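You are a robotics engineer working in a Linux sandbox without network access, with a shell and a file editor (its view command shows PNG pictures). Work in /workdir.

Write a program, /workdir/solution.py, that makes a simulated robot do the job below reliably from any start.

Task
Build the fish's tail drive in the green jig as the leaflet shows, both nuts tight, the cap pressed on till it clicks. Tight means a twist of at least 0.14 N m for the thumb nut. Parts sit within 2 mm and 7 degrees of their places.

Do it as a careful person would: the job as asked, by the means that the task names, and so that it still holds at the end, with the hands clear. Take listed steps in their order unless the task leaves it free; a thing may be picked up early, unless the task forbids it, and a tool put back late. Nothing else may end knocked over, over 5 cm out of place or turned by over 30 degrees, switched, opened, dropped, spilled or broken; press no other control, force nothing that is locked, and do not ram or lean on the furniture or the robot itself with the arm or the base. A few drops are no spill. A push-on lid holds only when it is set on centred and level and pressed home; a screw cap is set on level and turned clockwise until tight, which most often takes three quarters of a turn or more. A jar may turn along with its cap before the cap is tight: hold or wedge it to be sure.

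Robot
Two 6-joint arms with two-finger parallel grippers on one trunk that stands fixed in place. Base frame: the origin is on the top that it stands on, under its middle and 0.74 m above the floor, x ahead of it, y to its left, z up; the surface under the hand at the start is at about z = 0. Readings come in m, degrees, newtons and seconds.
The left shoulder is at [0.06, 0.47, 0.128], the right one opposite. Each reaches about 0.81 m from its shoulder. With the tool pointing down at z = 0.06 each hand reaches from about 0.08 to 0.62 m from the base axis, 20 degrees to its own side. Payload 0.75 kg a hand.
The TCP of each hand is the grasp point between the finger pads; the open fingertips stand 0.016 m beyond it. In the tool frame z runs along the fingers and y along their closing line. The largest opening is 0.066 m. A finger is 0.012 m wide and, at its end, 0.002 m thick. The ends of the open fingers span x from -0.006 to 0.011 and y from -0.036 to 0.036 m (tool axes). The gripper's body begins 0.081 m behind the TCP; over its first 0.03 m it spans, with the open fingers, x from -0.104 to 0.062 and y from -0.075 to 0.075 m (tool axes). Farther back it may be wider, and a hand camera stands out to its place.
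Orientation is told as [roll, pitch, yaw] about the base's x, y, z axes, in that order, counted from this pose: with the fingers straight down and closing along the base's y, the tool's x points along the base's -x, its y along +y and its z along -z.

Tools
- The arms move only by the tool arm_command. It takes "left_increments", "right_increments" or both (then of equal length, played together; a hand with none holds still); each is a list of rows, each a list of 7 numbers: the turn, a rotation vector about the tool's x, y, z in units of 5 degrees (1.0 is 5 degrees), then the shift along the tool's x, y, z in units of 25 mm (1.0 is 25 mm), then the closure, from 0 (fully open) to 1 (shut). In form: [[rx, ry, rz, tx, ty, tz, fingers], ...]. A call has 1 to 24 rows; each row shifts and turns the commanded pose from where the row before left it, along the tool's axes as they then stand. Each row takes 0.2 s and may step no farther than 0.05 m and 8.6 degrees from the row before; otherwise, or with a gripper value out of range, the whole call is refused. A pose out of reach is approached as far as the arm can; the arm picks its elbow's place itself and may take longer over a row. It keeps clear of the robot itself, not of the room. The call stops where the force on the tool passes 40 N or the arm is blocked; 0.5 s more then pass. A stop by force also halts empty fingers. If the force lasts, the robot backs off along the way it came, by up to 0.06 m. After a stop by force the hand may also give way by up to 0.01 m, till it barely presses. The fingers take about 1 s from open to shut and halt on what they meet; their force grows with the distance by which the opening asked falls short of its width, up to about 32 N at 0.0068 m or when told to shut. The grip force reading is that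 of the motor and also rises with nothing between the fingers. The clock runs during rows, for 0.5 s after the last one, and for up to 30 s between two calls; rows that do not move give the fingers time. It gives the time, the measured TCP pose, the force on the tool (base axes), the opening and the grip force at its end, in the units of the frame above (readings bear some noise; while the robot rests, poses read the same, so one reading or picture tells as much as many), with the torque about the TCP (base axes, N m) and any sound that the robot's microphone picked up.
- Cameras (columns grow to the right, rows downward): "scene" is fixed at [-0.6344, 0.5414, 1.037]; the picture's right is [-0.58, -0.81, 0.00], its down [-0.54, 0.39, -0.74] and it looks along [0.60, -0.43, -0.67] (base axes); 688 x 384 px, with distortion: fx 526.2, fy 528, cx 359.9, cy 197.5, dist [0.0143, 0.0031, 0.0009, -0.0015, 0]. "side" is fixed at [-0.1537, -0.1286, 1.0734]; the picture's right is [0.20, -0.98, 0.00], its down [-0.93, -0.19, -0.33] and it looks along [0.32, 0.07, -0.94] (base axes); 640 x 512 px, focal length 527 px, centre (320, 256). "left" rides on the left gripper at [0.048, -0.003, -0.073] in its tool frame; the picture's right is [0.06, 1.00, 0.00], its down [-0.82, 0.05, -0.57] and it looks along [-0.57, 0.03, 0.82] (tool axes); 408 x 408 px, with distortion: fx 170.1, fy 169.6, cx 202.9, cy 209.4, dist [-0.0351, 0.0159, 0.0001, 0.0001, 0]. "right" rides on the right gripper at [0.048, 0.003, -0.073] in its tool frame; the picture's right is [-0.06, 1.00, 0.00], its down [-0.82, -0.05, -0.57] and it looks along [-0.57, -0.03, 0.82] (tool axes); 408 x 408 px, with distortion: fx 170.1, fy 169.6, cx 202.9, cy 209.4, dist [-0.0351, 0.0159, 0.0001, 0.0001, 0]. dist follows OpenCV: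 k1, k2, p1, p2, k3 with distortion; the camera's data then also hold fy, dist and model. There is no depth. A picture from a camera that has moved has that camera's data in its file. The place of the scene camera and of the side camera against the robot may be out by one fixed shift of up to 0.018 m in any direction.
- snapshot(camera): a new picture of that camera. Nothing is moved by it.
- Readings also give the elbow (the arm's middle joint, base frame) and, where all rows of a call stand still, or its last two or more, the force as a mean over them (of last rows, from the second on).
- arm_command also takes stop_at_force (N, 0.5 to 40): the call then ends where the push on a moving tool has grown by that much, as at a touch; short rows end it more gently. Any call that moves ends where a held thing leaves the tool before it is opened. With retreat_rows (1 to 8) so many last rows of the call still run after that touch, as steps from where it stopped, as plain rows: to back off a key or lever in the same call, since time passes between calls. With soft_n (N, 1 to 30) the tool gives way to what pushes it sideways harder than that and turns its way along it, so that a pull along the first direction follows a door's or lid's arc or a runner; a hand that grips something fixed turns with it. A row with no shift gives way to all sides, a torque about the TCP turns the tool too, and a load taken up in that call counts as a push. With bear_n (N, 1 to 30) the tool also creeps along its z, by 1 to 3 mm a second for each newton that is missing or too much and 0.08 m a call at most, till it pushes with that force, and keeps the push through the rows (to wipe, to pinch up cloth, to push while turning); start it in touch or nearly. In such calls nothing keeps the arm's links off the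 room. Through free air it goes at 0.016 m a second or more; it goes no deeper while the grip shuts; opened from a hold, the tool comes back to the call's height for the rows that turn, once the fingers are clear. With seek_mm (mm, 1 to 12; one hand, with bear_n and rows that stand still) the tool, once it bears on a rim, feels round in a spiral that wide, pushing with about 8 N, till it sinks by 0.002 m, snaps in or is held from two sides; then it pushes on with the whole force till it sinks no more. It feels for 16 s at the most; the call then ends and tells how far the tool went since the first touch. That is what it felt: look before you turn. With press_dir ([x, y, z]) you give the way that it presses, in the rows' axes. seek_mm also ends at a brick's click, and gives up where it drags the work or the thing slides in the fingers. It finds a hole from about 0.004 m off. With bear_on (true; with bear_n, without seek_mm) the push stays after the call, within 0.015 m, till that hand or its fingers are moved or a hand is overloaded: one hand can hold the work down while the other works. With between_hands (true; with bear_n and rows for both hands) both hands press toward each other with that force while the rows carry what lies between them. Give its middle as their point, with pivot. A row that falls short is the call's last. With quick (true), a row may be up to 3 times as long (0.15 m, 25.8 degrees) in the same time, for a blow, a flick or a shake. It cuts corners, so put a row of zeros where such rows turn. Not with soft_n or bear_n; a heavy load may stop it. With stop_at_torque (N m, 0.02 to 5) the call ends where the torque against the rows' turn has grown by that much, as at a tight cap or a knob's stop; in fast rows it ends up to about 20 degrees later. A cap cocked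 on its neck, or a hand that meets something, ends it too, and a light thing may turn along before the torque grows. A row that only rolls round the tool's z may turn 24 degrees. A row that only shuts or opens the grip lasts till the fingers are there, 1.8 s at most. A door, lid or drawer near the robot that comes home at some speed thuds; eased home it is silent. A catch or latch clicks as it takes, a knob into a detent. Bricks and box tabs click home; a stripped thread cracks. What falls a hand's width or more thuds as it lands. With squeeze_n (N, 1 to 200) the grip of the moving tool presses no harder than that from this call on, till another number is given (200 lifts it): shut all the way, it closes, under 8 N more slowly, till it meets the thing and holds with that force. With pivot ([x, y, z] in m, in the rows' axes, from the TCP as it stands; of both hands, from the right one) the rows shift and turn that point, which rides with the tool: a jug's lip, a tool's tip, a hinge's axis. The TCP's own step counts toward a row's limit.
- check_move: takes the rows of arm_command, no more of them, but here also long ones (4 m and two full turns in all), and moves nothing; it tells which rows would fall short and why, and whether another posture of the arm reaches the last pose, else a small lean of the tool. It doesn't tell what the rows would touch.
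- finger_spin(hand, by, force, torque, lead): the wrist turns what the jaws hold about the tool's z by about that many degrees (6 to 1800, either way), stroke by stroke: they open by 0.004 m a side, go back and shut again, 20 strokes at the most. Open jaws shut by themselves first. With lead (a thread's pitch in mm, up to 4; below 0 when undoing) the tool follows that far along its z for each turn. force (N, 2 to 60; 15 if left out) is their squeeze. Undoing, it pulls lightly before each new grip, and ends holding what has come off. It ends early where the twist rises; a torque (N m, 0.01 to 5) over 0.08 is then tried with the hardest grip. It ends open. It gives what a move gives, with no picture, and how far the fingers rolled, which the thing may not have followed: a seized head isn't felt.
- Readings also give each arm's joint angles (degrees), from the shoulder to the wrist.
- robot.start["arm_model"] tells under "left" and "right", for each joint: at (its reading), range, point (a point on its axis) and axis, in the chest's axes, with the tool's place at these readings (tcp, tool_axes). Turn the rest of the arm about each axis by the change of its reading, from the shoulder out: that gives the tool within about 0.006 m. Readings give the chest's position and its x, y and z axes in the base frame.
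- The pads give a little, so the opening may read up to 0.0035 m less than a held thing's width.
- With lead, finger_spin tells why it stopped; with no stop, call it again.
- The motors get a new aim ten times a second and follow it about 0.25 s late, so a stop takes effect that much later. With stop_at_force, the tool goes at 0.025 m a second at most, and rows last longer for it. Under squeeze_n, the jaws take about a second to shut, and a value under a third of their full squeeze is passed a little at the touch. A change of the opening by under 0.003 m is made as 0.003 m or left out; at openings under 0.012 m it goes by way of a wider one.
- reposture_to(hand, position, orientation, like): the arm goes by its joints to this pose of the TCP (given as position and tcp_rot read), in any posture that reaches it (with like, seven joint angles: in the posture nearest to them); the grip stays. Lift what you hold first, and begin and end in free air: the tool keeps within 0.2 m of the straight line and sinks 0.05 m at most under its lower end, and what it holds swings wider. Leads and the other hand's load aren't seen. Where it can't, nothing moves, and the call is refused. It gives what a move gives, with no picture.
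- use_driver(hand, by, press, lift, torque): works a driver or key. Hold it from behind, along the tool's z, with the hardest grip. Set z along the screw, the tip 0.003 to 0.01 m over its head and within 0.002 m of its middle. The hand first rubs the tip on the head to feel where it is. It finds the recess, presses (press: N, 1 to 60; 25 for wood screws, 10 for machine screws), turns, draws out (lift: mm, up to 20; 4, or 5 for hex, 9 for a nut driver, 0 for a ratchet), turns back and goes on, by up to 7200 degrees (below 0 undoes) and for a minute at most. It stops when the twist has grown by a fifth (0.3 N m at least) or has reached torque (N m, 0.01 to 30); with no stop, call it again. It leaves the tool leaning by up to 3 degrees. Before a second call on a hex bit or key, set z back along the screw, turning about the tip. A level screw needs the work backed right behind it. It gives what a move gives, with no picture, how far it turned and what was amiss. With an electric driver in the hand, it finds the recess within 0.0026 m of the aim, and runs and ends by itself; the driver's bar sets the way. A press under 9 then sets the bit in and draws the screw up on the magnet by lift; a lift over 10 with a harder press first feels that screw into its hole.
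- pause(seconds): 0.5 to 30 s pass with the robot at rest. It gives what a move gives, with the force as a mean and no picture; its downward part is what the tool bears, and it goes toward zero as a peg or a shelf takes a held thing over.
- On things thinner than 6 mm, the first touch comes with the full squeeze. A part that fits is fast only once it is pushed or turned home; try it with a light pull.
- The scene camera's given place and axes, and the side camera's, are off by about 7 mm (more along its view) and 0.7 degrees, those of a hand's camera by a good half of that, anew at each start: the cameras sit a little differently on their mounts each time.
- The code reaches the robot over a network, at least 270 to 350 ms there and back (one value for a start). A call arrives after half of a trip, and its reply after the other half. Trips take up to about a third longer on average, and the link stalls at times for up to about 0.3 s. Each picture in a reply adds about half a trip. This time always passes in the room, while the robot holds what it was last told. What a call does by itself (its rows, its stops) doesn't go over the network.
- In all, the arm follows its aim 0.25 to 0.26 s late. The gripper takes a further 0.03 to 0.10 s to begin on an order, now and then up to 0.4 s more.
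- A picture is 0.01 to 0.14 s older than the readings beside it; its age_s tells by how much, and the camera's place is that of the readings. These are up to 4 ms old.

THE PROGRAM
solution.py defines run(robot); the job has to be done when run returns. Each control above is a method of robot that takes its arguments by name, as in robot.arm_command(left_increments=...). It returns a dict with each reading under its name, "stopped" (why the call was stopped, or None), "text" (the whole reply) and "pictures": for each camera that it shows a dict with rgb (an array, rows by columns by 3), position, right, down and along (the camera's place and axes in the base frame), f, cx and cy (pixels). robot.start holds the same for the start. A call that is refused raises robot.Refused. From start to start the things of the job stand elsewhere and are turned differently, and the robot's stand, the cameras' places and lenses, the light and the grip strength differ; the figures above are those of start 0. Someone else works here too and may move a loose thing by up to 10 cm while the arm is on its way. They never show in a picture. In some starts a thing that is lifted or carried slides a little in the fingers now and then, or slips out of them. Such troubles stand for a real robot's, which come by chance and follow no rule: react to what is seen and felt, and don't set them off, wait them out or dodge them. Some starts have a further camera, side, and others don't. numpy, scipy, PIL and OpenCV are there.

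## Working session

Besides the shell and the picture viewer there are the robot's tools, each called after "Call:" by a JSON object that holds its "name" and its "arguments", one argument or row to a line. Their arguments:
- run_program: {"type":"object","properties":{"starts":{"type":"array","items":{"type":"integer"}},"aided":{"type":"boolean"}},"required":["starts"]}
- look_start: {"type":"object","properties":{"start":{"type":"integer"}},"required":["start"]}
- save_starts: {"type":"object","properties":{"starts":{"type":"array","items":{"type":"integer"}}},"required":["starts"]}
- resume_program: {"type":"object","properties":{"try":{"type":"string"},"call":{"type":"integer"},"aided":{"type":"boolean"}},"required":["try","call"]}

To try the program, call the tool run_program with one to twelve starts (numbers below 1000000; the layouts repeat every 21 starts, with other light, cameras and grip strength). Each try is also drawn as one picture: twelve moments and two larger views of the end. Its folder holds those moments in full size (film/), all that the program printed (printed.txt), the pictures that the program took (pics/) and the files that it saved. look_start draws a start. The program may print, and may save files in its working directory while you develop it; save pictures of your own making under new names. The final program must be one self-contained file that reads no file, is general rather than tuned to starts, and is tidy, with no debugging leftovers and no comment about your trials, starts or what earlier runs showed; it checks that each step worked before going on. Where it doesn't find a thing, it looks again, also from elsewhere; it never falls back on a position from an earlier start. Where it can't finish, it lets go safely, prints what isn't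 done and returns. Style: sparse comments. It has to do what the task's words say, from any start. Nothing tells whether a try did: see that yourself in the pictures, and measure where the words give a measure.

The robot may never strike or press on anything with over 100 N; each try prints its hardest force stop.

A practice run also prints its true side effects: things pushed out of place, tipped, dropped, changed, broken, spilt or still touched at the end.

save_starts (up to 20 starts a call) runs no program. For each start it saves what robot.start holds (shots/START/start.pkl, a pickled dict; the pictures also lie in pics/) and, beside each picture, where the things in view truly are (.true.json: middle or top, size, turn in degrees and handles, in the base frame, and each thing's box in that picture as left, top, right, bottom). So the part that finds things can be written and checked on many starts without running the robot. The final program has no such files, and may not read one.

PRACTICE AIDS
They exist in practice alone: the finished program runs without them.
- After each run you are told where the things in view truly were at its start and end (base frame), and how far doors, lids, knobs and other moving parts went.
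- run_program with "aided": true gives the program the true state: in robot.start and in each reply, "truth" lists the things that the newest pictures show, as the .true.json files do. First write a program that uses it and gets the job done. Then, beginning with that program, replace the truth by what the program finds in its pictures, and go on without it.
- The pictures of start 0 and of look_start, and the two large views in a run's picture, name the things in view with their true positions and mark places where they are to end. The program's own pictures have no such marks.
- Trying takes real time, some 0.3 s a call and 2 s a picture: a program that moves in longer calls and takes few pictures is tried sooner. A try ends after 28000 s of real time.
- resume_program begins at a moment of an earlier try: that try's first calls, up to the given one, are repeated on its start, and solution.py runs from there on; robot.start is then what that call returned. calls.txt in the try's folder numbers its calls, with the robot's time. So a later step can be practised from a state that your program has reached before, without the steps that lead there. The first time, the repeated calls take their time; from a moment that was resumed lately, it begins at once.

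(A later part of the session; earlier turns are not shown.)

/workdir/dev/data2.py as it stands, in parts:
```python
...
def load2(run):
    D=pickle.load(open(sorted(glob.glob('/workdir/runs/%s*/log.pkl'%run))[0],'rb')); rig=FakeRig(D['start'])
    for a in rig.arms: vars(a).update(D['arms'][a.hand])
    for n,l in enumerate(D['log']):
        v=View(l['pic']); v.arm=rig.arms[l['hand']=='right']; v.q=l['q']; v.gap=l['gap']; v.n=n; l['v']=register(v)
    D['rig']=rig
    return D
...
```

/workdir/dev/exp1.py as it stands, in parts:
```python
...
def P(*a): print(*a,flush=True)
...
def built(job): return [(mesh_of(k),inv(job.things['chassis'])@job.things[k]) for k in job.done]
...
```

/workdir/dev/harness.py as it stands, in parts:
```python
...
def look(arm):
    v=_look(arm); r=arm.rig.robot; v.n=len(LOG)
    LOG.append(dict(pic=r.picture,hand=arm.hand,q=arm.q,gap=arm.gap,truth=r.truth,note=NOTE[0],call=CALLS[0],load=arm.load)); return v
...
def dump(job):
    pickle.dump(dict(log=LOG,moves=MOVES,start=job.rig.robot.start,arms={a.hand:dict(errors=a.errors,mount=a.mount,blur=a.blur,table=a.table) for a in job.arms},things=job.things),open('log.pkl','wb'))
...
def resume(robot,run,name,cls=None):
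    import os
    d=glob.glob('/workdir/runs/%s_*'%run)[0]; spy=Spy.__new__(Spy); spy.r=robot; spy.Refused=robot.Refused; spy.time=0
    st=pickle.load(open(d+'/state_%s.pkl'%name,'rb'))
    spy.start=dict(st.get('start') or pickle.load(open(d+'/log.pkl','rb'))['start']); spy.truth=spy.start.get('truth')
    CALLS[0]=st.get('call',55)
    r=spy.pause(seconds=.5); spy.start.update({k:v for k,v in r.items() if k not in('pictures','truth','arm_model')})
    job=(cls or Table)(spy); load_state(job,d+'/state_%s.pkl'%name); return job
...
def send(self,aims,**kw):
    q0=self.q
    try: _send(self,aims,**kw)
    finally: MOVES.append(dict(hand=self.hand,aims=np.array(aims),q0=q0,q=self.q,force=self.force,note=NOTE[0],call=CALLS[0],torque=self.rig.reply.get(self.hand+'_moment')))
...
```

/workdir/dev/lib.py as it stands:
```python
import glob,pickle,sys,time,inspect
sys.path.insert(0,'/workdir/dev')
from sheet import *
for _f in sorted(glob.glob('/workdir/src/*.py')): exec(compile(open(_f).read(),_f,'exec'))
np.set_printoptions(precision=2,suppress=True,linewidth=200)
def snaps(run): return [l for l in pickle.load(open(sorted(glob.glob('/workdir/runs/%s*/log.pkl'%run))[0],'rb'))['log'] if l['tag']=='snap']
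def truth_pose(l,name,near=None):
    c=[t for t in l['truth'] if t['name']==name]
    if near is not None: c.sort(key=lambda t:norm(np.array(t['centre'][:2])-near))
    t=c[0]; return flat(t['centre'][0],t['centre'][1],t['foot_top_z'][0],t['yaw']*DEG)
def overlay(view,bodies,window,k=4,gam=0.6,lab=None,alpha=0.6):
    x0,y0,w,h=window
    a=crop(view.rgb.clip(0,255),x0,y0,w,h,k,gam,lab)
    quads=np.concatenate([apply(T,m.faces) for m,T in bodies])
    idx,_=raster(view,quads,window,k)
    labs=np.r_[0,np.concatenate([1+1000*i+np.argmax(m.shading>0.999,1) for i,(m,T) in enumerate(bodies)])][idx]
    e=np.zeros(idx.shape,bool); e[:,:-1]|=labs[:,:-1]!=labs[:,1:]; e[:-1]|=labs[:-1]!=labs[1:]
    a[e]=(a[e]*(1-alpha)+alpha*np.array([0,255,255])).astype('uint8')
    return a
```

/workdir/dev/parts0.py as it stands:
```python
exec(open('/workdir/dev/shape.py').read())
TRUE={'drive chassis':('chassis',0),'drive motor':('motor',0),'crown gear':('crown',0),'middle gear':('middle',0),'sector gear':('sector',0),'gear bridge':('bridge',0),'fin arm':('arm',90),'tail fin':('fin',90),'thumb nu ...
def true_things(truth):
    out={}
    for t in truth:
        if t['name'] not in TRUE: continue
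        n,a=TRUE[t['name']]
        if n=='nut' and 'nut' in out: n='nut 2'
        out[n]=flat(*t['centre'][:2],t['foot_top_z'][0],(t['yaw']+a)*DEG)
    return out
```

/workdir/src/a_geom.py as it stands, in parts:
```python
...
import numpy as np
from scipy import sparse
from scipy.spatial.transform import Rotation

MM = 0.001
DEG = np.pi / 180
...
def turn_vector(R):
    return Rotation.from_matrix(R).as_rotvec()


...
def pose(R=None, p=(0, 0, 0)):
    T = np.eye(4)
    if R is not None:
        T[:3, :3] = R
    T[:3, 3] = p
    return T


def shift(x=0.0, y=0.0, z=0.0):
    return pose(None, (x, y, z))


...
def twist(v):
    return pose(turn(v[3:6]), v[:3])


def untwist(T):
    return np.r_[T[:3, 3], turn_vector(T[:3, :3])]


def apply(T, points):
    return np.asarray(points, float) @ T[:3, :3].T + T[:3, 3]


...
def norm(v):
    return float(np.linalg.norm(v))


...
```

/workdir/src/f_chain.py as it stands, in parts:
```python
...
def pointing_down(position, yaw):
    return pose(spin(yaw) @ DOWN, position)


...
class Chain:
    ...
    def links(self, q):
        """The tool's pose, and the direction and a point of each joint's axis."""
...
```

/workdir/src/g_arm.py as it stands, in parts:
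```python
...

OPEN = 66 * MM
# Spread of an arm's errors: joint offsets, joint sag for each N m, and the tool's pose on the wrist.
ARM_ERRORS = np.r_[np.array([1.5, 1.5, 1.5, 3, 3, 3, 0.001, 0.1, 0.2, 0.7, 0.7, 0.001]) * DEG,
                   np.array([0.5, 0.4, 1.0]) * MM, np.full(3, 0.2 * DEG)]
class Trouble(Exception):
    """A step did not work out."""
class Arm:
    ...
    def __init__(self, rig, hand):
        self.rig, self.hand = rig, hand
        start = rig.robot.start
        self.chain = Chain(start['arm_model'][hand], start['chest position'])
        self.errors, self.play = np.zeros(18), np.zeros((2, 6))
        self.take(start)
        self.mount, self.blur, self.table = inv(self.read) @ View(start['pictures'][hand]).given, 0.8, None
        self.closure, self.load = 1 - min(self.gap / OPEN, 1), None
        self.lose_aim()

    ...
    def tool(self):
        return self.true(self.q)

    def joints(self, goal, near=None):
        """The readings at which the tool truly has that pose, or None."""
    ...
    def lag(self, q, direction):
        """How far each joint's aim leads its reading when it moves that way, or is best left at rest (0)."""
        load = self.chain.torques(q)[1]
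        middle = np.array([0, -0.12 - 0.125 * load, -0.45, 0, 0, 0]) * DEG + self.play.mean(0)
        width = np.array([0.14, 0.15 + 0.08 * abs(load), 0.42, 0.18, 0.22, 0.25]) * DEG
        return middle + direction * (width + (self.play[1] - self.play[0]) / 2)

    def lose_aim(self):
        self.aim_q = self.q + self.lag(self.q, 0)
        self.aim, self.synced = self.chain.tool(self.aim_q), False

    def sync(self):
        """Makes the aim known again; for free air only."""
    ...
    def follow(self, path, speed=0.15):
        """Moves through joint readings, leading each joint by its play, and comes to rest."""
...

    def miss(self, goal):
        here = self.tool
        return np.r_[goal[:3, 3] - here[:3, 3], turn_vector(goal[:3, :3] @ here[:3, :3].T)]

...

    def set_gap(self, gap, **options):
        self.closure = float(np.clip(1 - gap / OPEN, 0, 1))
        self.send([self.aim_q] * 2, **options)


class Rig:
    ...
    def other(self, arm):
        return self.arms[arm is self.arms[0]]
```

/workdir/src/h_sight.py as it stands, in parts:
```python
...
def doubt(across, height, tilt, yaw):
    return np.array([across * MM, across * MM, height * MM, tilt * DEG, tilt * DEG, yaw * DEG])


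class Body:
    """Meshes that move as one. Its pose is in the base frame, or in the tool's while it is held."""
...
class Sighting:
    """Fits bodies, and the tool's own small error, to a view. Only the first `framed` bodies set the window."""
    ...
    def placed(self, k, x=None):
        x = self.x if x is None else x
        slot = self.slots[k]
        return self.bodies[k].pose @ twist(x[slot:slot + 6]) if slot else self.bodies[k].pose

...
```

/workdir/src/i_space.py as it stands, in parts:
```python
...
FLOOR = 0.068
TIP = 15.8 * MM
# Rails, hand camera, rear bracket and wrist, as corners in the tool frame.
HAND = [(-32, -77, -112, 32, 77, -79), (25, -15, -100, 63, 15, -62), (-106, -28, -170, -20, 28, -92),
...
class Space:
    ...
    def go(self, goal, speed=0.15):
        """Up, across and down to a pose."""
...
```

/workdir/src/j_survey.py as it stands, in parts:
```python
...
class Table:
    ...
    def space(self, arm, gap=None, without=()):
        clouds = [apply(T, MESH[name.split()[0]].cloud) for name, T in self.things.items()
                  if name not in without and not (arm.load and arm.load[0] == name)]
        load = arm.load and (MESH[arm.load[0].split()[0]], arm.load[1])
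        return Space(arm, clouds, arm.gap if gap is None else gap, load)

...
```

```bash
cd /workdir; cp src/g_arm.py dev/g_arm_old.py; python - <<'E'
import re
p='src/g_arm.py'; s=open(p).read()
a=s.index("    def miss(self, goal):"); b=s.index("    def set_gap(")
s=s[:a]+'''    def miss(self, goal, point=(0, 0, TIP)):
        """The shift of a point of the tool, and the turn, that are still to go."""
        here = self.tool
        return np.r_[apply(goal, point) - apply(here, point), turn_vector(goal[:3, :3] @ here[:3, :3].T)]

    def rates(self, point):
        T, axes, points = self.chain.links(self.q + self.errors[:6])
        return np.vstack([np.cross(axes, apply(T, point) - points).T, axes.T])

    def line_up(self, goal):
        """Comes down to just short of a pose so that every joint has taken up its play."""
        q, higher = (self.joints(shift(z=z) @ goal, self.q) for z in (0, 4 * MM))
        if q is None or higher is None:
            raise Trouble(f'out of the {self.hand} arm\\'s reach')
        J = self.rates((0, 0, TIP))
        self.ways = np.where(q > higher, 1.0, -1.0)
        # Base and forearm shift the tool opposite ways, so one of them can always make up for the other.
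        self.ways[3] = -self.ways[0] * np.sign(J[:3, 0] @ J[:3, 3])
        run = self.ways * np.maximum(np.abs(q - higher), np.array([0.25, 0.2, 0.4, 0.5, 0.3, 0.9]) * DEG)
        self.follow([q - 1.4 * run], 0.06)
        aims = [end + self.lag(q, self.ways) for end in (self.q, q - 0.4 * run)]
        self.send(aims[:1] + list(np.linspace(*aims, 4)[1:]))

    def creep(self, goal, point=(0, 0, TIP)):
        """After line_up: a step toward a pose in which no joint turns back."""
        slack = np.array([0.1 * MM, 0.1 * MM, 0.4 * MM, 0.15 * DEG, 0.15 * DEG, 0.1 * DEG])
        miss = self.miss(goal, point)
        step = self.ways * nnls(self.rates(point) * self.ways / slack[:, None], miss / slack)[0]
        count = int(max(norm(miss[:3]) / (3 * MM), np.abs(step).max() / (3 * DEG))) + 1
        self.send(list(np.linspace(self.aim_q, self.aim_q + step, count + 1)[1:]))
        self.synced = False
        return self.miss(goal, point)

'''+s[b:]
s=s.replace("self.errors, self.play = np.zeros(18), np.zeros((2, 6))","self.errors, self.ways = np.zeros(18), np.ones(6)")
s=s.replace(" * DEG + self.play.mean(0)"," * DEG").replace("direction * (width + (self.play[1] - self.play[0]) / 2)","direction * width")
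s=s.replace("OPEN = 66 * MM\n","OPEN = 66 * MM\nTIP = 15.8 * MM\n")
open(p,'w').write(s)
p='src/i_space.py'; s=open(p).read(); s=s.replace("TIP = 15.8 * MM\n",""); open(p,'w').write(s)
p='src/a_geom.py'; s=open(p).read(); s=s.replace("from scipy import sparse\n","from scipy import sparse\nfrom scipy.optimize import nnls\n"); open(p,'w').write(s)
E
cat > solution.py <<'E'
exec(open('/workdir/dev/harness.py').read()); exec(open('/workdir/dev/exp1.py').read())
def run(robot):
    job=resume(robot,'023','crown'); L,R=job.arms; a=L
    try:
        rng=np.random.default_rng(0)
        for k in range(8):
            g=pointing_down(job.things['jig'][:3,3]+[0,rng.uniform(-.08,.08),.09],rng.uniform(-2,0))
            job.space(a).go(shift(z=.012)@g); P('go',a.miss(shift(z=.012)@g)*U)
            a.line_up(shift(z=.003)@g); P(' lined',a.miss(shift(z=.003)@g)*U,a.ways)
            for z in (2.5,1.5,.5,-1,-3,-10):
                q=a.q; aim=a.aim_q; m=a.creep(shift(z=z*MM)@g); P('  %5.1f'%z,m*U,'asked',(a.aim_q-aim)/DEG,'err',(a.q-q-a.aim_q+aim)/DEG)
    finally: dump(job)
E
```

```text
(no output)
```

Call:
{"name": "resume_program", "arguments": {
  "try": "023_start46",
  "call": 106,
  "aided": true
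}}

```text
start 46: the program ran to its end; ended at 380 s after 82 calls; force stops 0; side effects: none; picture: runs/026_start46/film.png
truly, at the start (base frame, m): drive chassis middle [0.125, 0.258, 0.024], turned -125.0 degrees; drive motor middle [0.349, 0.408, 0.008], turned 70.0 degrees; crown gear middle [0.225, 0.255, 0.008], turned 63.0 degrees; middle gear middle [0.216, 0.433, 0.008], turned 66.0 degrees; sector gear middle [0.338, 0.046, 0.017], turned -20.0 degrees; gear bridge middle [0.03, -0.198, 0.015], turned -123.0 degrees; fin arm middle [0.247, -0.109, 0.011], turned 71.0 degrees; tail fin middle [0.19, -0.265, 0.095], turned 29.0 degrees; thumb nut middle [0.254, 0.013, 0.008], turned -12.0 degrees; thumb nut middle [0.33, -0.194, 0.008], turned -132.0 degrees; shaft cap middle [0.068, -0.343, 0.007], turned 45.0 degrees; leaflet middle [0.494, 0.081, 0.133], turned -95.0 degrees; fin stand middle [0.19, -0.265, 0.012], turned -61.0 degrees; bridge rest middle [0.029, -0.2, 0.006], turned -123.0 degrees
truly, at the end (base frame, m): drive chassis middle [0.165, 0.051, 0.034], turned -90.0 degrees; drive motor middle [0.349, 0.408, 0.008], turned 70.0 degrees; crown gear middle [0.165, 0.063, 0.022], turned 32.0 degrees; middle gear middle [0.216, 0.433, 0.008], turned 66.0 degrees; sector gear middle [0.338, 0.046, 0.017], turned -20.0 degrees; gear bridge middle [0.03, -0.198, 0.015], turned -123.0 degrees; fin arm middle [0.247, -0.109, 0.011], turned 71.0 degrees; tail fin middle [0.19, -0.265, 0.095], turned 29.0 degrees; thumb nut middle [0.254, 0.013, 0.008], turned -12.0 degrees; thumb nut middle [0.33, -0.194, 0.008], turned -132.0 degrees; shaft cap middle [0.068, -0.343, 0.007], turned 45.0 degrees; leaflet middle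 [0.494, 0.081, 0.133], turned -95.0 degrees; bridge rest middle [0.029, -0.2, 0.006], turned -123.0 degrees; fin stand middle [0.19, -0.265, 0.012], turned -61.0 degrees
[-0.05 -0.1   0.31  0.08 -0.21 -0.12]
    1.5 [ 0.61 -1.29  0.8  -0.16  0.02 -0.05] asked [ 0.05  0.06  0.   -0.08 -0.26  0.13] err [ 0.07  0.04  0.08 -0.07  0.23  0.15]
    0.5 [ 0.18  0.37  0.47  0.11  0.1  -0.05] asked [ 0.    0.05  0.   -0.06 -0.38  0.  ] err [ 0.01  0.11 -0.09  0.06  0.03  0.01]
   -1.0 [-0.16  0.91 -0.84  0.3   0.23 -0.15] asked [ 0.    0.12  0.05 -0.08 -0.03  0.  ] err [ 0.01 -0.13  0.01 -0.   -0.22  0.14]
   -3.0 [-0.78  0.67 -0.53  0.21  0.27 -0.26] asked [ 0.03  0.28  0.19 -0.08 -0.13  0.  ] err [-0.09 -0.07 -0.02  0.   -0.19  0.08]
  -10.0 [-0.78  0.2  -0.49 -0.24  0.3   0.12] asked [ 0.11  0.62  0.71 -0.06 -1.05  0.  ] err [-0.05  0.14 -0.29 -0.11  0.3  -0.23]
go [-0.09  0.   -0.33  0.08 -0.    0.11]
 lined [-1.2   0.66 -2.04  0.09 -0.21  0.08] [ 1.  1.  1. -1. -1.  1.]
    2.5 [ 1.03 -0.75  0.88 -0.19 -0.09 -0.03] asked [ 0.27  0.04  0.48 -0.24 -0.49  0.45] err [0.1  0.03 0.14 0.04 0.04 0.11]
    1.5 [-0.07 -0.11  0.17  0.01  0.35 -0.21] asked [ 0.    0.02  0.   -0.22 -0.27  0.07] err [ 0.07 -0.05  0.1  -0.18 -0.12  0.36]
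    0.5 [ 0.03 -0.21 -0.63  0.02  0.35 -0.11] asked [ 0.04  0.13  0.   -0.04 -0.05  0.  ] err [-0.03 -0.14  0.05  0.03  0.01 -0.09]
   -1.0 [-0.09  0.81 -0.54  0.15  0.4  -0.22] asked [ 0.01  0.27  0.07  0.   -0.23  0.  ] err [ 0.02 -0.07 -0.02 -0.01 -0.16  0.14]
   -3.0 [ 0.13 -0.01  0.49 -0.21  0.36  0.17] asked [ 0.02  0.22  0.22 -0.07 -0.2   0.  ] err [ 0.02  0.1  -0.03 -0.    0.03 -0.33]
  -10.0 [ 0.43  0.02 -0.6  -0.34  0.32  0.25] asked [ 0.    0.47  0.72 -0.03 -1.28  0.2 ] err [ 0.05  0.09 -0.25  0.02  0.39 -0.22]
go [ 0.05 -0.37  0.68 -0.27 -0.12  0.03]
 lined [-0.91  0.11 -1.79  0.23 -0.17  0.1 ] [ 1.  1.  1. -1. -1.  1.]
    2.5 [-0.11  0.37 -0.78  0.14 -0.07 -0.1 ] asked [ 0.24  0.21  0.17 -0.25 -0.21  0.43] err [-0.06 -0.06 -0.07  0.12  0.02  0.  ]
    1.5 [ 0.28  0.26  0.02  0.15  0.03 -0.11] asked [ 0.06  0.13  0.17 -0.12 -0.2   0.  ] err [ 0.04 -0.07  0.1   0.02 -0.19  0.14]
    0.5 [ 0.44 -0.19  1.58 -0.3   0.4   0.31] asked [ 0.01  0.14  0.01 -0.12  0.    0.  ] err [ 0.25  0.18  0.06 -0.4  -0.06  0.05]
   -1.0 [ 0.66 -0.75  0.8  -0.51  0.33  0.31] asked [ 0.    0.    0.   -0.09 -0.08  0.34] err [ 0.01  0.1   0.01  0.1   0.2  -0.34]
   -3.0 [ 0.01  0.85 -0.84 -0.09  0.45 -0.3 ] asked [ 0.    0.    0.25 -0.11 -0.63  0.35] err [-0.03  0.04 -0.24  0.11  0.15  0.23]
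  -10.0 [ 0.16  0.25 -0.28  0.12  0.53 -0.23] asked [ 0.01  0.46  0.96 -0.08 -1.4   0.  ] err [ 0.   -0.13  0.14  0.05 -0.25 -0.03]
```

```bash
cd /workdir; cat > dev/an4.py <<'E'
exec(open('/workdir/dev/data2.py').read())
D=load2('026'); a=D['rig'].arms[0]; M=D['moves']
last=None
for m in M[:34]:
    A=a.chain.tool(m['aims'][-1]); R=a.chain.tool(m['q'])
    d=np.r_[R[:3,3]-A[:3,3],turn_vector(R[:3,:3]@A[:3,:3].T)]*U
    st=(m['aims'][-1]-last)/DEG if last is not None else 0
    last=m['aims'][-1]
    print('%2d'%len(m['aims']),np.array2string(np.zeros(6)+st,formatter={'float':lambda v:'%6.2f'%v}),'q-aim',np.array2string((m['q']-m['aims'][-1])/DEG,formatter={'float':lambda v:'%5.2f'%v}),np.array2string(d,formatter={'float':lambda v:'%5.2f'%v}))
E
python dev/an4.py; sed -n 108,125p runs/026_start46/calls.txt | cut -c1-330
```

```text
 7 [  0.00   0.00   0.00   0.00   0.00   0.00] q-aim [-0.01  1.06  0.74  0.03 -0.44 -0.08] [-0.85  3.10 -11.43  1.32  0.38 -0.06]
 7 [ -0.01  -2.63   0.30  -0.80   3.37   6.39] q-aim [-0.04  1.06  0.49 -0.08 -0.17 -0.05] [-0.10  2.41 -9.97  1.36  0.29 -0.05]
 4 [ -0.35   0.22   0.37   0.70  -0.59  -1.26] q-aim [ 0.00  0.83  0.56 -0.05 -0.05 -0.03] [-0.69  3.01 -8.63  1.30  0.31 -0.05]
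 4 [  0.39   0.92   0.84  -0.68  -0.91   1.15] q-aim [-0.24  0.35 -0.11  0.30  0.38 -0.22] [ 0.47  1.13 -1.99  0.54  0.44  0.14]
 1 [  0.20   0.04   0.36  -0.32  -0.53   0.32] q-aim [-0.11  0.28  0.02  0.18  0.07  0.04] [ 0.09  0.57 -2.09  0.31  0.25  0.22]
 1 [  0.00   0.09   0.08  -0.14   0.00   0.00] q-aim [-0.11  0.19  0.31  0.29 -0.20  0.06] [-0.43  1.01 -2.89  0.22  0.34  0.27]
 1 [  0.00   0.05   0.00  -0.12  -0.15   0.00] q-aim [-0.08  0.28  0.30  0.38 -0.08  0.10] [-1.01  1.29 -3.47  0.39  0.47  0.32]
 1 [  0.00   0.11   0.00  -0.15  -0.16   0.00] q-aim [-0.09  0.27  0.34  0.08 -0.06  0.05] [-0.11  1.85 -3.58  0.51  0.21  0.17]
 1 [  0.14   0.23   0.03   0.00  -0.19   0.27] q-aim [-0.05  0.33  0.28 -0.04 -0.05  0.01] [ 0.10  1.68 -3.70  0.56  0.11  0.05]
 3 [  0.02   0.45   0.75   0.00  -1.22   0.16] q-aim [-0.01  0.19  0.01 -0.11  0.16 -0.03] [ 0.24  0.87 -1.41  0.39 -0.01 -0.05]
 9 [  2.47  15.56 -30.95   0.64  14.34 -26.80] q-aim [ 0.01  0.87  0.86  0.10 -0.14 -0.13] [-1.19  3.27 -12.07  1.54  0.44 -0.13]
 4 [ -0.35   0.08   0.44   0.70  -0.57  -1.26] q-aim [-0.01  1.10  0.29 -0.01 -0.02 -0.12] [-0.24  1.52 -11.08  1.33  0.28 -0.12]
 4 [  0.39   0.99   0.92  -0.68  -0.88   1.15] q-aim [-0.23  0.52 -0.15  0.29  0.29 -0.33] [ 0.87  0.87 -3.83  0.60  0.43 -0.05]
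 1 [  0.19   0.00   0.28  -0.31  -0.25   0.44] q-aim [-0.25  0.54  0.04  0.11  0.06  0.08] [ 1.65  1.06 -4.91  0.60  0.24  0.35]
 1 [  0.15   0.00   0.00  -0.13  -0.00   0.00] q-aim [-0.33  0.59  0.00  0.18  0.13  0.16] [ 2.02  1.27 -5.13  0.66  0.32  0.53]
 1 [  0.10   0.00   0.14  -0.14  -0.21   0.00] q-aim [-0.27  0.61  0.15  0.19  0.18  0.16] [ 1.31  2.00 -6.13  0.88  0.37  0.46]
 1 [  0.00   0.00   0.09  -0.15  -0.36   0.00] q-aim [-0.22  0.61  0.41  0.26  0.13  0.23] [ 0.45  2.84 -7.46  1.07  0.47  0.50]
 1 [  0.00   0.05   0.04  -0.19  -0.34   0.00] q-aim [-0.10  0.65  0.23 -0.02  0.30  0.22] [ 0.43  2.59 -6.82  1.15  0.21  0.33]
 3 [  0.00   0.28   1.00  -0.00  -1.29   0.04] q-aim [-0.11  0.30  0.01 -0.03  0.23  0.11] [ 0.79  1.25 -2.68  0.53  0.08  0.22]
19 [ -4.58 -23.71  32.39   1.19  -8.75  98.15] q-aim [ 0.14  0.94  0.42 -0.01  0.02  0.08] [-1.60  2.29 -8.27  1.32  0.38 -0.06]
 4 [ -0.35   0.24   0.37   0.70  -0.61   1.26] q-aim [-0.06  0.67  0.55  0.02 -0.15 -0.09] [-0.46  2.73 -7.14  1.02  0.33 -0.02]
 4 [  0.39   0.90   0.84  -0.68  -0.93  -1.15] q-aim [-0.33  0.15  0.13  0.27  0.01 -0.14] [ 1.01  1.16 -1.60  0.20  0.32  0.29]
 1 [  0.27   0.23   0.12  -0.27  -0.16   0.00] q-aim [-0.32  0.09  0.09  0.30 -0.11 -0.07] [ 1.09  0.54 -1.08 -0.00  0.29  0.37]
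 1 [  0.01   0.13   0.14  -0.05  -0.06  -0.04] q-aim [-0.16  0.39  0.14  0.08  0.12 -0.05] [ 0.38  1.61 -3.26  0.61  0.25  0.14]
 1 [  0.00   0.00   0.00  -0.09  -0.38   0.00] q-aim [-0.15  0.44  0.10  0.15  0.13  0.07] [ 0.15  1.42 -3.43  0.61  0.32  0.29]
 1 [  0.00   0.00   0.06  -0.09  -0.06   0.00] q-aim [-0.15  0.46  0.07  0.24  0.16  0.07] [-0.09  1.25 -3.36  0.59  0.40  0.32]
 1 [  0.00   0.00   0.40  -0.09  -0.59   0.00] q-aim [-0.14  0.45 -0.22  0.29  0.51  0.10] [-0.19  0.82 -1.94  0.64  0.45  0.37]
 3 [  0.00   0.53   1.01  -0.07  -1.62   0.00] q-aim [ 0.10  0.35 -0.15 -0.17  0.24  0.21] [-0.14  0.18 -1.56  0.45 -0.04  0.05]
 8 [  0.99   3.48 -10.96   0.57   6.90 -19.72] q-aim [-0.08  0.82  0.49  0.12  0.06 -0.04] [-0.61  2.97 -8.34  1.30  0.46  0.07]
 4 [  0.35   0.21   0.37  -0.70  -0.59   1.26] q-aim [-0.13  1.00  0.38  0.26 -0.02 -0.00] [-0.52  2.26 -9.10  1.25  0.58  0.21]
 4 [ -0.39   0.92   0.84   0.68  -0.90  -1.15] q-aim [ 0.19  0.32 -0.19 -0.16  0.52  0.40] [-1.03  0.72 -1.35  0.66  0.00  0.16]
 1 [ -0.15   0.07   0.44   0.18  -0.66  -0.50] q-aim [ 0.35  0.27 -0.13 -0.35  0.36  0.33] [-1.54  0.31 -1.26  0.57 -0.20 -0.14]
 1 [ -0.19   0.12   0.04   0.23  -0.02   0.00] q-aim [ 0.31  0.21 -0.01 -0.28  0.18  0.30] [-1.46  0.31 -1.46  0.43 -0.16 -0.11]
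 1 [  0.00   0.11   0.00   0.02  -0.01  -0.02] q-aim [ 0.29  0.25 -0.06 -0.31  0.22  0.31] [-1.20  0.30 -1.53  0.48 -0.18 -0.09]
108 264.1 s arm_command
109 265.2 s reposture_to
110 267.6 s arm_command
111 269.3 s arm_command
112 271.0 s arm_command
113 272.1 s arm_command
114 273.1 s arm_command
115 274.2 s arm_command
116 275.3 s arm_command
117 276.3 s arm_command
118 277.8 s arm_command
119 278.9 s reposture_to
120 281.6 s arm_command
121 283.3 s arm_command
122 285.0 s arm_command
123 286.1 s arm_command
124 287.2 s arm_command
125 288.3 s arm_command
```

```bash
cd /workdir; cat > solution.py <<'E'
exec(open('/workdir/dev/harness.py').read()); exec(open('/workdir/dev/exp1.py').read())
def run(robot):
    job=resume(robot,'023','crown'); L,R=job.arms; a=L
    try:
        g=pointing_down(job.things['jig'][:3,3]+[0,.02,.09],-1)
        job.space(a).go(g)
        q=a.q; run=np.array([.6,.9,.9,-.9,-1.2,1.2])*DEG
        w=np.sign(run)
        def cycle(zeros):
            back=q-run+a.lag(q,-w); s=q-run+a.lag(q,w); e=q+a.lag(q,w); rest=q+a.lag(q,0)
            a.send([back,back,s]+list(np.linspace(s,e,4)[1:])+[e,rest]+[rest]*zeros)
        for zeros in (0,3):
            a.lose_aim(); a.sync(); out=[]
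            for k in range(12):
                cycle(zeros); out.append(np.r_[(a.q-q)/DEG,(a.chain.tool(a.q)-a.chain.tool(q))[:3,3]*1e3])
            P('zeros',zeros); P(np.array(out))
        for j,r in ((0,.6),(3,.9),(4,.9)):
            a.lose_aim(); a.sync(); out=[]; q=a.q; run=np.eye(6)[j]*r*DEG; w=np.sign(run)
            for k in range(8):
                cycle(2); out.append(np.r_[(a.q-q)/DEG,(a.chain.tool(a.q)-a.chain.tool(q))[:3,3]*1e3])
            P('joint',j); P(np.array(out))
    finally: dump(job)
E
```

```text
(no output)
```

Call:
{"name": "resume_program", "arguments": {
  "try": "023_start46",
  "call": 106,
  "aided": true
}}

```text
start 46: the program ran to its end; ended at 410 s after 57 calls; force stops 0; side effects: none; picture: runs/027_start46/film.png
truly, at the start (base frame, m): drive chassis middle [0.125, 0.258, 0.024], turned -125.0 degrees; drive motor middle [0.349, 0.408, 0.008], turned 70.0 degrees; crown gear middle [0.225, 0.255, 0.008], turned 63.0 degrees; middle gear middle [0.216, 0.433, 0.008], turned 66.0 degrees; sector gear middle [0.338, 0.046, 0.017], turned -20.0 degrees; gear bridge middle [0.03, -0.198, 0.015], turned -123.0 degrees; fin arm middle [0.247, -0.109, 0.011], turned 71.0 degrees; tail fin middle [0.19, -0.265, 0.095], turned 29.0 degrees; thumb nut middle [0.254, 0.013, 0.008], turned -12.0 degrees; thumb nut middle [0.33, -0.194, 0.008], turned -132.0 degrees; shaft cap middle [0.068, -0.343, 0.007], turned 45.0 degrees; leaflet middle [0.494, 0.081, 0.133], turned -95.0 degrees; fin stand middle [0.19, -0.265, 0.012], turned -61.0 degrees; bridge rest middle [0.029, -0.2, 0.006], turned -123.0 degrees
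truly, at the end (base frame, m): drive chassis middle [0.165, 0.051, 0.034], turned -90.0 degrees; drive motor middle [0.349, 0.408, 0.008], turned 70.0 degrees; crown gear middle [0.165, 0.063, 0.022], turned 32.0 degrees; middle gear middle [0.216, 0.433, 0.008], turned 66.0 degrees; sector gear middle [0.338, 0.046, 0.017], turned -20.0 degrees; gear bridge middle [0.03, -0.198, 0.015], turned -123.0 degrees; fin arm middle [0.247, -0.109, 0.011], turned 71.0 degrees; tail fin middle [0.19, -0.265, 0.095], turned 29.0 degrees; thumb nut middle [0.254, 0.013, 0.008], turned -12.0 degrees; thumb nut middle [0.33, -0.194, 0.008], turned -132.0 degrees; shaft cap middle [0.068, -0.343, 0.007], turned 45.0 degrees; bridge rest middle [0.029, -0.2, 0.006], turned -123.0 degrees; leaflet middle [0.494, 0.081, 0.133], turned -95.0 degrees; fin stand middle [0.19, -0.265, 0.012], turned -61.0 degrees
0.4  -0.3 ]
 [-0.18 -0.14  0.16  0.18 -0.16 -0.04  0.6   0.4   0.2 ]
 [-0.01 -0.03  0.15  0.06  0.08  0.17 -0.4   1.   -0.5 ]
 [-0.09 -0.13  0.35  0.05 -0.02 -0.01  0.    1.8  -0.7 ]
 [-0.13 -0.25  0.49  0.08 -0.36  0.05  0.3   1.4  -0.6 ]
 [ 0.04 -0.12  0.23  0.07 -0.24 -0.28 -0.6   0.2  -0.3 ]
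 [-0.15 -0.18  0.43  0.08 -0.37  0.04  0.5   1.1  -0.8 ]
 [-0.21 -0.19  0.48  0.23 -0.24 -0.09  0.3   1.8  -1.  ]]
zeros 3
[[ 0.08 -0.04  0.02  0.01  0.03  0.27 -0.6   0.    0.2 ]
 [-0.11 -0.16  0.17  0.11 -0.04  0.06  0.2   0.8   0.3 ]
 [-0.17 -0.07  0.23  0.13 -0.08 -0.01  0.5   1.1  -0.6 ]
 [-0.03  0.02  0.1   0.02 -0.02 -0.04 -0.    0.5  -0.6 ]
 [-0.01 -0.18  0.32 -0.02 -0.24  0.11 -0.1   0.8  -0.3 ]
 [-0.12  0.06  0.08 -0.03  0.17  0.09  0.6   1.3  -0.8 ]
 [-0.11 -0.1   0.25  0.11 -0.17  0.06  0.2   0.8  -0.5 ]
 [-0.2  -0.19  0.34  0.13 -0.08  0.05  0.6   1.7  -0.3 ]
 [-0.12 -0.05  0.14  0.2  -0.13 -0.18  0.1   0.3  -0.3 ]
 [-0.04 -0.08  0.19  0.11 -0.12  0.12 -0.2   0.5  -0.3 ]
 [-0.19 -0.14  0.33  0.13 -0.11  0.17  0.5   1.5  -0.6 ]
 [-0.06 -0.2   0.48  0.14 -0.2   0.2  -0.5   1.7  -0.9 ]]
joint 0
[[ 0.02  0.   -0.04  0.06  0.24  0.2  -0.5   0.5   0.2 ]
 [-0.08  0.03 -0.1   0.06 -0.15  0.11  0.6  -0.9   0.2 ]
 [ 0.09  0.04 -0.12 -0.04 -0.11  0.21 -0.2  -1.1   0.3 ]
 [ 0.05  0.01 -0.13 -0.14 -0.04  0.4   0.3  -0.8   0.6 ]
 [ 0.07  0.01 -0.16 -0.14 -0.01  0.32  0.2  -0.9   0.7 ]
 [-0.07  0.   -0.13  0.05 -0.09 -0.09  0.6  -0.9   0.6 ]
 [ 0.1  -0.04 -0.06 -0.06 -0.19  0.32 -0.2  -1.1   0.5 ]
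 [ 0.07  0.01 -0.11 -0.12  0.04  0.22  0.   -0.5   0.5 ]]
joint 3
[[-0.02 -0.03 -0.03  0.1   0.04 -0.05 -0.2  -0.1   0.4 ]
 [-0.01 -0.07 -0.02  0.14  0.17  0.14 -0.5   0.3   0.6 ]
 [ 0.   -0.07 -0.06  0.13  0.2  -0.14 -0.5   0.2   0.8 ]
 [-0.01 -0.09 -0.02 -0.1   0.13  0.22  0.3   0.4   0.7 ]
 [ 0.03 -0.01 -0.13 -0.03  0.04 -0.06  0.   -0.6   0.7 ]
 [ 0.04 -0.05 -0.11 -0.15 -0.01  0.09  0.4  -0.6   0.9 ]
 [ 0.07 -0.03 -0.14 -0.26  0.02  0.06  0.5  -0.6   0.9 ]
 [ 0.05 -0.05 -0.11 -0.15 -0.01  0.01  0.3  -0.6   0.9 ]]
joint 4
[[-0.   -0.04  0.05 -0.02 -0.11  0.11  0.1  -0.1   0.  ]
 [-0.03 -0.05  0.04  0.08 -0.12  0.05  0.   -0.2   0.1 ]
 [-0.01 -0.03  0.    0.01  0.03  0.19  0.    0.1   0.2 ]
 [-0.03 -0.12  0.05  0.03  0.16  0.16 -0.1   0.8   0.6 ]
 [-0.05 -0.11 -0.01  0.05 -0.1  -0.16  0.3  -0.4   0.8 ]
 [-0.01 -0.11 -0.02 -0.02  0.04  0.2   0.1   0.    0.9 ]
 [ 0.01 -0.11 -0.05  0.05 -0.06 -0.01 -0.1  -0.6   1.  ]
 [ 0.   -0.14 -0.01  0.06 -0.07  0.18 -0.1  -0.4   1.  ]]
```

```bash
cd /workdir; cat runs/027*/printed.txt | head -28; grep ^go runs/026*/printed.txt
```

```text
zeros 0
[[-0.19 -0.18  0.15  0.16 -0.22 -0.04  0.8   0.2   0.5 ]
 [-0.05 -0.03 -0.1   0.01  0.14  0.35  0.3  -0.    0.7 ]
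 [-0.08 -0.23  0.39 -0.05 -0.36  0.15  0.5   0.9  -0.3 ]
 [-0.14 -0.18  0.25  0.16 -0.3   0.11  0.4   0.3   0.1 ]
 [-0.06 -0.03  0.1   0.01 -0.07  0.24  0.3   0.4  -0.3 ]
 [-0.18 -0.14  0.16  0.18 -0.16 -0.04  0.6   0.4   0.2 ]
 [-0.01 -0.03  0.15  0.06  0.08  0.17 -0.4   1.   -0.5 ]
 [-0.09 -0.13  0.35  0.05 -0.02 -0.01  0.    1.8  -0.7 ]
 [-0.13 -0.25  0.49  0.08 -0.36  0.05  0.3   1.4  -0.6 ]
 [ 0.04 -0.12  0.23  0.07 -0.24 -0.28 -0.6   0.2  -0.3 ]
 [-0.15 -0.18  0.43  0.08 -0.37  0.04  0.5   1.1  -0.8 ]
 [-0.21 -0.19  0.48  0.23 -0.24 -0.09  0.3   1.8  -1.  ]]
zeros 3
[[ 0.08 -0.04  0.02  0.01  0.03  0.27 -0.6   0.    0.2 ]
 [-0.11 -0.16  0.17  0.11 -0.04  0.06  0.2   0.8   0.3 ]
 [-0.17 -0.07  0.23  0.13 -0.08 -0.01  0.5   1.1  -0.6 ]
 [-0.03  0.02  0.1   0.02 -0.02 -0.04 -0.    0.5  -0.6 ]
 [-0.01 -0.18  0.32 -0.02 -0.24  0.11 -0.1   0.8  -0.3 ]
 [-0.12  0.06  0.08 -0.03  0.17  0.09  0.6   1.3  -0.8 ]
 [-0.11 -0.1   0.25  0.11 -0.17  0.06  0.2   0.8  -0.5 ]
 [-0.2  -0.19  0.34  0.13 -0.08  0.05  0.6   1.7  -0.3 ]
 [-0.12 -0.05  0.14  0.2  -0.13 -0.18  0.1   0.3  -0.3 ]
 [-0.04 -0.08  0.19  0.11 -0.12  0.12 -0.2   0.5  -0.3 ]
 [-0.19 -0.14  0.33  0.13 -0.11  0.17  0.5   1.5  -0.6 ]
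 [-0.06 -0.2   0.48  0.14 -0.2   0.2  -0.5   1.7  -0.9 ]]
joint 0
[[ 0.02  0.   -0.04  0.06  0.24  0.2  -0.5   0.5   0.2 ]
go [-0.61  0.11  1.41 -0.06  0.06  0.05]
go [ 0.74 -1.08 -0.   -0.01 -0.1   0.13]
go [ 0.86  0.27  0.6  -0.1  -0.02  0.06]
go [-0.05 -0.42 -0.4   0.01 -0.11 -0.07]
go [-0.23  0.26 -0.56  0.   -0.01 -0.01]
go [ 0.26 -0.09  0.31 -0.11 -0.12  0.28]
go [-0.09  0.   -0.33  0.08 -0.    0.11]
go [ 0.05 -0.37  0.68 -0.27 -0.12  0.03]
```

```bash
cd /workdir; cat > solution.py <<'E'
exec(open('/workdir/dev/harness.py').read()); exec(open('/workdir/dev/exp1.py').read())
def run(robot):
    job=resume(robot,'023','crown'); L,R=job.arms; a=L
    try:
        g=pointing_down(job.things['jig'][:3,3]+[0,.02,.09],-1)
        job.space(a).go(g)
        q=a.q; run=np.array([.6,.9,.9,-.9,-1.2,1.2])*DEG
        w=np.sign(run)
        def cycle(zeros):
            back=q-run+a.lag(q,-w); s=q-run+a.lag(q,w); e=q+a.lag(q,w); rest=q+a.lag(q,0)
            a.send([back,back,s]+list(np.linspace(s,e,4)[1:])+[e,rest]+[rest]*zeros)
        out=[]
        for k in range(20):
            if k==12: run=run*0; w=w*0
            cycle(2); v=look(a)
            s=Sighting(v,[Body(built(job),job.things['chassis'],doubt(.5,.3,.1,.3) if k==0 else None),Body(MESH['jig'],job.things['jig'])],2,tool=doubt(2,2,.6,.6),scales=(3,2,1,1))
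            if k==0: job.things['chassis']=s.placed(0); job.things['crown']=s.placed(0)@s.bodies[0].members[1][1]; R0=a.read; C0=v.given@inv(a.mount); V0=v.tool@twist(s.x[:6]); J0=np.array(job.rig.reply['left_joint angles'])[JOINTS]
            J=np.array(job.rig.reply['left_joint angles'])[JOINTS]
            out.append(np.r_[untwist(inv(R0)@a.read)*U,untwist(inv(C0)@v.given@inv(a.mount))*U,untwist(inv(V0)@v.tool@twist(s.x[:6]))*U,J-J0])
        for o in out: P(' | '.join(' '.join('%5.2f'%x for x in o[i:i+6]) for i in range(0,24,6)))
    finally: dump(job)
E
```

```text
(no output)
```

Call:
{"name": "resume_program", "arguments": {
  "try": "023_start46",
  "call": 106,
  "aided": true
}}

```text
start 46: the program ran to its end; ended at 345 s after 44 calls; force stops 0; side effects: none; picture: runs/028_start46/film.png
truly, at the start (base frame, m): drive chassis middle [0.125, 0.258, 0.024], turned -125.0 degrees; drive motor middle [0.349, 0.408, 0.008], turned 70.0 degrees; crown gear middle [0.225, 0.255, 0.008], turned 63.0 degrees; middle gear middle [0.216, 0.433, 0.008], turned 66.0 degrees; sector gear middle [0.338, 0.046, 0.017], turned -20.0 degrees; gear bridge middle [0.03, -0.198, 0.015], turned -123.0 degrees; fin arm middle [0.247, -0.109, 0.011], turned 71.0 degrees; tail fin middle [0.19, -0.265, 0.095], turned 29.0 degrees; thumb nut middle [0.254, 0.013, 0.008], turned -12.0 degrees; thumb nut middle [0.33, -0.194, 0.008], turned -132.0 degrees; shaft cap middle [0.068, -0.343, 0.007], turned 45.0 degrees; leaflet middle [0.494, 0.081, 0.133], turned -95.0 degrees; fin stand middle [0.19, -0.265, 0.012], turned -61.0 degrees; bridge rest middle [0.029, -0.2, 0.006], turned -123.0 degrees
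truly, at the end (base frame, m): drive chassis middle [0.165, 0.051, 0.034], turned -90.0 degrees; drive motor middle [0.349, 0.408, 0.008], turned 70.0 degrees; crown gear middle [0.165, 0.063, 0.022], turned 32.0 degrees; middle gear middle [0.216, 0.433, 0.008], turned 66.0 degrees; sector gear middle [0.338, 0.046, 0.017], turned -20.0 degrees; gear bridge middle [0.03, -0.198, 0.015], turned -123.0 degrees; fin arm middle [0.247, -0.109, 0.011], turned 71.0 degrees; tail fin middle [0.19, -0.265, 0.095], turned 29.0 degrees; thumb nut middle [0.254, 0.013, 0.008], turned -12.0 degrees; thumb nut middle [0.33, -0.194, 0.008], turned -132.0 degrees; shaft cap middle [0.068, -0.343, 0.007], turned 45.0 degrees; bridge rest middle [0.029, -0.2, 0.006], turned -123.0 degrees; leaflet middle [0.494, 0.081, 0.133], turned -95.0 degrees; fin stand middle [0.19, -0.265, 0.012], turned -61.0 degrees
 0.02  0.01  0.03  0.02 | -0.26 -0.30  0.04 -0.06  0.10 -0.00 |  0.00  0.10 -0.10  0.10  0.10 -0.10
 0.73 -0.28 -0.29 -0.11  0.09  0.20 |  1.00 -0.50 -0.47 -0.08  0.03  0.14 |  0.85 -0.34 -0.49 -0.07  0.10  0.12 |  0.10 -0.20  0.10  0.00  0.10 -0.10
 0.44  0.01  0.21  0.20  0.00 -0.00 |  0.79 -0.16  0.05  0.22  0.02 -0.07 |  0.52 -0.02 -0.02  0.22  0.10 -0.08 | -0.10 -0.10  0.20  0.30  0.00 -0.10
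 1.06 -0.12  0.63 -0.00  0.10  0.00 |  1.56  0.03  0.33  0.04  0.11  0.00 |  1.28  0.03  0.31 -0.02  0.13 -0.01 |  0.00 -0.20  0.30  0.10  0.00 -0.10
 0.34 -0.61 -0.21  0.09 -0.21  0.19 |  0.52 -0.71 -0.37  0.08 -0.23  0.18 |  0.53 -0.57 -0.49  0.09 -0.15  0.14 |  0.10 -0.30  0.30  0.10 -0.20 -0.10
 1.09 -0.32 -0.08  0.10  0.10  0.10 |  1.15 -0.29  0.11  0.15  0.09  0.10 |  0.99 -0.21 -0.02  0.11  0.16  0.08 |  0.00 -0.20  0.20  0.20  0.00 -0.20
 0.59 -0.48  0.10  0.09 -0.01  0.20 |  0.68 -0.47  0.23  0.09  0.01  0.18 |  0.54 -0.30  0.09  0.14  0.07  0.19 |  0.00 -0.10  0.10  0.10  0.00 -0.20
 1.97  0.71  0.78  0.20  0.10  0.00 |  2.35  0.40  0.55  0.19  0.08 -0.02 |  2.05  0.90  0.53  0.16  0.08 -0.07 | -0.10 -0.40  0.60  0.20 -0.20 -0.20
 0.92 -0.09  0.92 -0.01  0.19  0.21 |  1.29  0.17  0.80  0.01  0.19  0.18 |  1.16  0.05  0.83 -0.04  0.25  0.16 |  0.00 -0.10  0.20  0.10  0.00 -0.20
 0.84 -0.13  0.62 -0.01  0.19  0.21 |  1.22  0.04  0.47 -0.00  0.16  0.20 |  1.08 -0.09  0.45 -0.08  0.21  0.18 |  0.00 -0.10  0.20  0.10  0.10 -0.20
 0.80 -0.26  0.42 -0.01  0.19  0.31 |  1.39 -0.07  0.26 -0.01  0.15  0.18 |  0.99 -0.07  0.19 -0.03  0.22  0.20 |  0.00 -0.10  0.10  0.10  0.10 -0.20
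 0.94 -0.29  0.22 -0.01  0.09  0.30 |  1.37 -0.06  0.04 -0.02  0.13  0.20 |  0.99 -0.15  0.02 -0.06  0.18  0.20 |  0.00 -0.10  0.10  0.00  0.10 -0.20
 0.78 -0.61  0.10 -0.01  0.09  0.30 |  1.22 -0.41 -0.00  0.06  0.08  0.18 |  0.93 -0.36 -0.12  0.07  0.10  0.21 |  0.00 -0.10  0.10  0.10  0.10 -0.20
 0.86 -0.56  0.21  0.09  0.09  0.20 |  1.30 -0.39 -0.01  0.08  0.07  0.17 |  1.03 -0.46 -0.10 -0.00  0.11  0.19 |  0.00 -0.20  0.20  0.10  0.00 -0.20
 1.00 -0.60  0.11  0.09  0.09  0.20 |  1.29 -0.63 -0.12  0.08  0.06  0.20 |  1.07 -0.35 -0.15  0.09  0.12  0.18 |  0.00 -0.20  0.20  0.10  0.00 -0.20
 1.00 -0.60  0.11  0.09 -0.01  0.20 |  1.35 -0.60 -0.13  0.10  0.04  0.19 |  1.15 -0.29 -0.19  0.16  0.08  0.18 |  0.00 -0.20  0.20  0.20  0.00 -0.20
 1.09 -0.55  0.01  0.09 -0.01  0.20 |  1.34 -0.62 -0.24  0.12  0.03  0.18 |  1.22 -0.35 -0.25  0.12  0.03  0.17 |  0.00 -0.20  0.20  0.20  0.00 -0.20
```

```bash
cd /workdir; cat runs/028*/printed.txt | head -12
```

```text
 0.00  0.00  0.00  0.00  0.00  0.00 |  0.00  0.00 -0.00 -0.00  0.00 -0.00 |  0.00 -0.00  0.00  0.00 -0.00  0.00 |  0.00  0.00  0.00  0.00  0.00  0.00
-0.15 -0.53 -0.32 -0.01 -0.11  0.20 |  0.02 -0.65 -0.39  0.04 -0.10  0.15 | -0.29 -0.58 -0.28  0.00 -0.06  0.13 |  0.00 -0.10  0.00  0.00 -0.10 -0.10
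-0.09 -0.05  0.10 -0.01 -0.01  0.20 |  0.18  0.21  0.08  0.02 -0.05  0.14 |  0.07  0.16 -0.02 -0.02 -0.06  0.12 | -0.10 -0.10  0.10  0.00  0.00 -0.20
-0.44 -0.46  0.07 -0.00 -0.00  0.10 | -0.14 -0.13  0.02  0.01  0.03  0.02 | -0.26 -0.30  0.04 -0.06  0.10 -0.00 |  0.00  0.10 -0.10  0.10  0.10 -0.10
 0.73 -0.28 -0.29 -0.11  0.09  0.20 |  1.00 -0.50 -0.47 -0.08  0.03  0.14 |  0.85 -0.34 -0.49 -0.07  0.10  0.12 |  0.10 -0.20  0.10  0.00  0.10 -0.10
 0.44  0.01  0.21  0.20  0.00 -0.00 |  0.79 -0.16  0.05  0.22  0.02 -0.07 |  0.52 -0.02 -0.02  0.22  0.10 -0.08 | -0.10 -0.10  0.20  0.30  0.00 -0.10
 1.06 -0.12  0.63 -0.00  0.10  0.00 |  1.56  0.03  0.33  0.04  0.11  0.00 |  1.28  0.03  0.31 -0.02  0.13 -0.01 |  0.00 -0.20  0.30  0.10  0.00 -0.10
 0.34 -0.61 -0.21  0.09 -0.21  0.19 |  0.52 -0.71 -0.37  0.08 -0.23  0.18 |  0.53 -0.57 -0.49  0.09 -0.15  0.14 |  0.10 -0.30  0.30  0.10 -0.20 -0.10
 1.09 -0.32 -0.08  0.10  0.10  0.10 |  1.15 -0.29  0.11  0.15  0.09  0.10 |  0.99 -0.21 -0.02  0.11  0.16  0.08 |  0.00 -0.20  0.20  0.20  0.00 -0.20
 0.59 -0.48  0.10  0.09 -0.01  0.20 |  0.68 -0.47  0.23  0.09  0.01  0.18 |  0.54 -0.30  0.09  0.14  0.07  0.19 |  0.00 -0.10  0.10  0.10  0.00 -0.20
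 1.97  0.71  0.78  0.20  0.10  0.00 |  2.35  0.40  0.55  0.19  0.08 -0.02 |  2.05  0.90  0.53  0.16  0.08 -0.07 | -0.10 -0.40  0.60  0.20 -0.20 -0.20
 0.92 -0.09  0.92 -0.01  0.19  0.21 |  1.29  0.17  0.80  0.01  0.19  0.18 |  1.16  0.05  0.83 -0.04  0.25  0.16 |  0.00 -0.10  0.20  0.10  0.00 -0.20
```

```bash
cd /workdir; python - <<'E'
p='src/g_arm.py'; s=open(p).read()
a=s.index("    def rates(self, point):"); b=s.index("    def set_gap(")
s=s[:a]+'''    def arc(self, point):
        """How a point of the tool shifts, and the tool turns, as the shoulder alone lowers it."""
        T, axes, points = self.chain.links(self.q + self.errors[:6])
        rates = np.r_[np.cross(axes[1], apply(T, point) - points[1]), axes[1]]
        return rates / -rates[2], 1 / -rates[2]

    def poise(self, goal, height, point=(0, 0, TIP), within=0.3 * MM, yaw=0.4 * DEG):
        """Comes to rest at that height on the shoulder's arc through a pose. Landings scatter, so it may take several."""
        q, higher = (self.joints(shift(z=z) @ goal, self.q) for z in (0, 5 * MM))
        if q is None or higher is None:
            raise Trouble(f'out of the {self.hand} arm\\'s reach')
        run = np.where(q > higher, 1, -1) * np.maximum(np.abs(q - higher), RUN_UP)
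        run[3] = -RUN_UP[3] * np.sign(run[0])
        q[1] -= height * self.arc(point)[1]
        aim = q
        for ease in np.linspace(1, 2, 9):
            self.follow([aim - run, aim], 0.06)
            miss = self.miss(goal, point)
            left = miss + self.arc(point)[0] * miss[2]
            if norm(left[:2]) < within * ease and abs(left[5]) < yaw * ease and abs(miss[2] + height) < MM * ease:
                break
            aim = aim + 0.6 * (q - self.q)
        self.synced = False
        return left

    def dip(self, depth, point=(0, 0, TIP)):
        """Lowers the tool by the shoulder alone; friction holds the other joints where they are."""
        shoulder = np.eye(6)[1] * self.arc(point)[1]
        start = self.aim_q + self.lag(self.q, np.sign(shoulder)) - self.lag(self.q, 0)
        rest = self.aim_q + shoulder * depth
        self.send([*np.linspace(start, start + shoulder * depth, 4), start + shoulder * depth, rest])

'''+s[b:]
s=s.replace("self.errors, self.ways = np.zeros(18), np.ones(6)","self.errors = np.zeros(18)")
s=s.replace("TIP = 15.8 * MM\n","TIP = 15.8 * MM\nRUN_UP = np.array([0.3, 0.5, 0.5, 0.6, 0.6, 1.0]) * DEG\n")
open(p,'w').write(s)
p='src/a_geom.py'; s=open(p).read(); s=s.replace("from scipy.optimize import nnls\n",""); open(p,'w').write(s)
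E
cat > solution.py <<'E'
exec(open('/workdir/dev/harness.py').read()); exec(open('/workdir/dev/exp1.py').read())
def run(robot):
    job=resume(robot,'023','crown'); L,R=job.arms; a=L
    try:
        rng=np.random.default_rng(0)
        for k in range(12):
            g=pointing_down(job.things['jig'][:3,3]+[0,rng.uniform(-.08,.08),.09],rng.uniform(-2,0))
            job.space(a).go(shift(z=.008)@g); c=CALLS[0]
            left=a.poise(g,2*MM); n=CALLS[0]-c; z=a.miss(g)[2]
            a.dip(-z+1*MM); m=a.miss(g); P(n,left*U,'z %.1f'%(z*1e3),'->%.1f'%(m[2]*1e3),(m+a.arc((0,0,TIP))[0]*m[2])*U)
    finally: dump(job)
E
```

```text
(no output)
```

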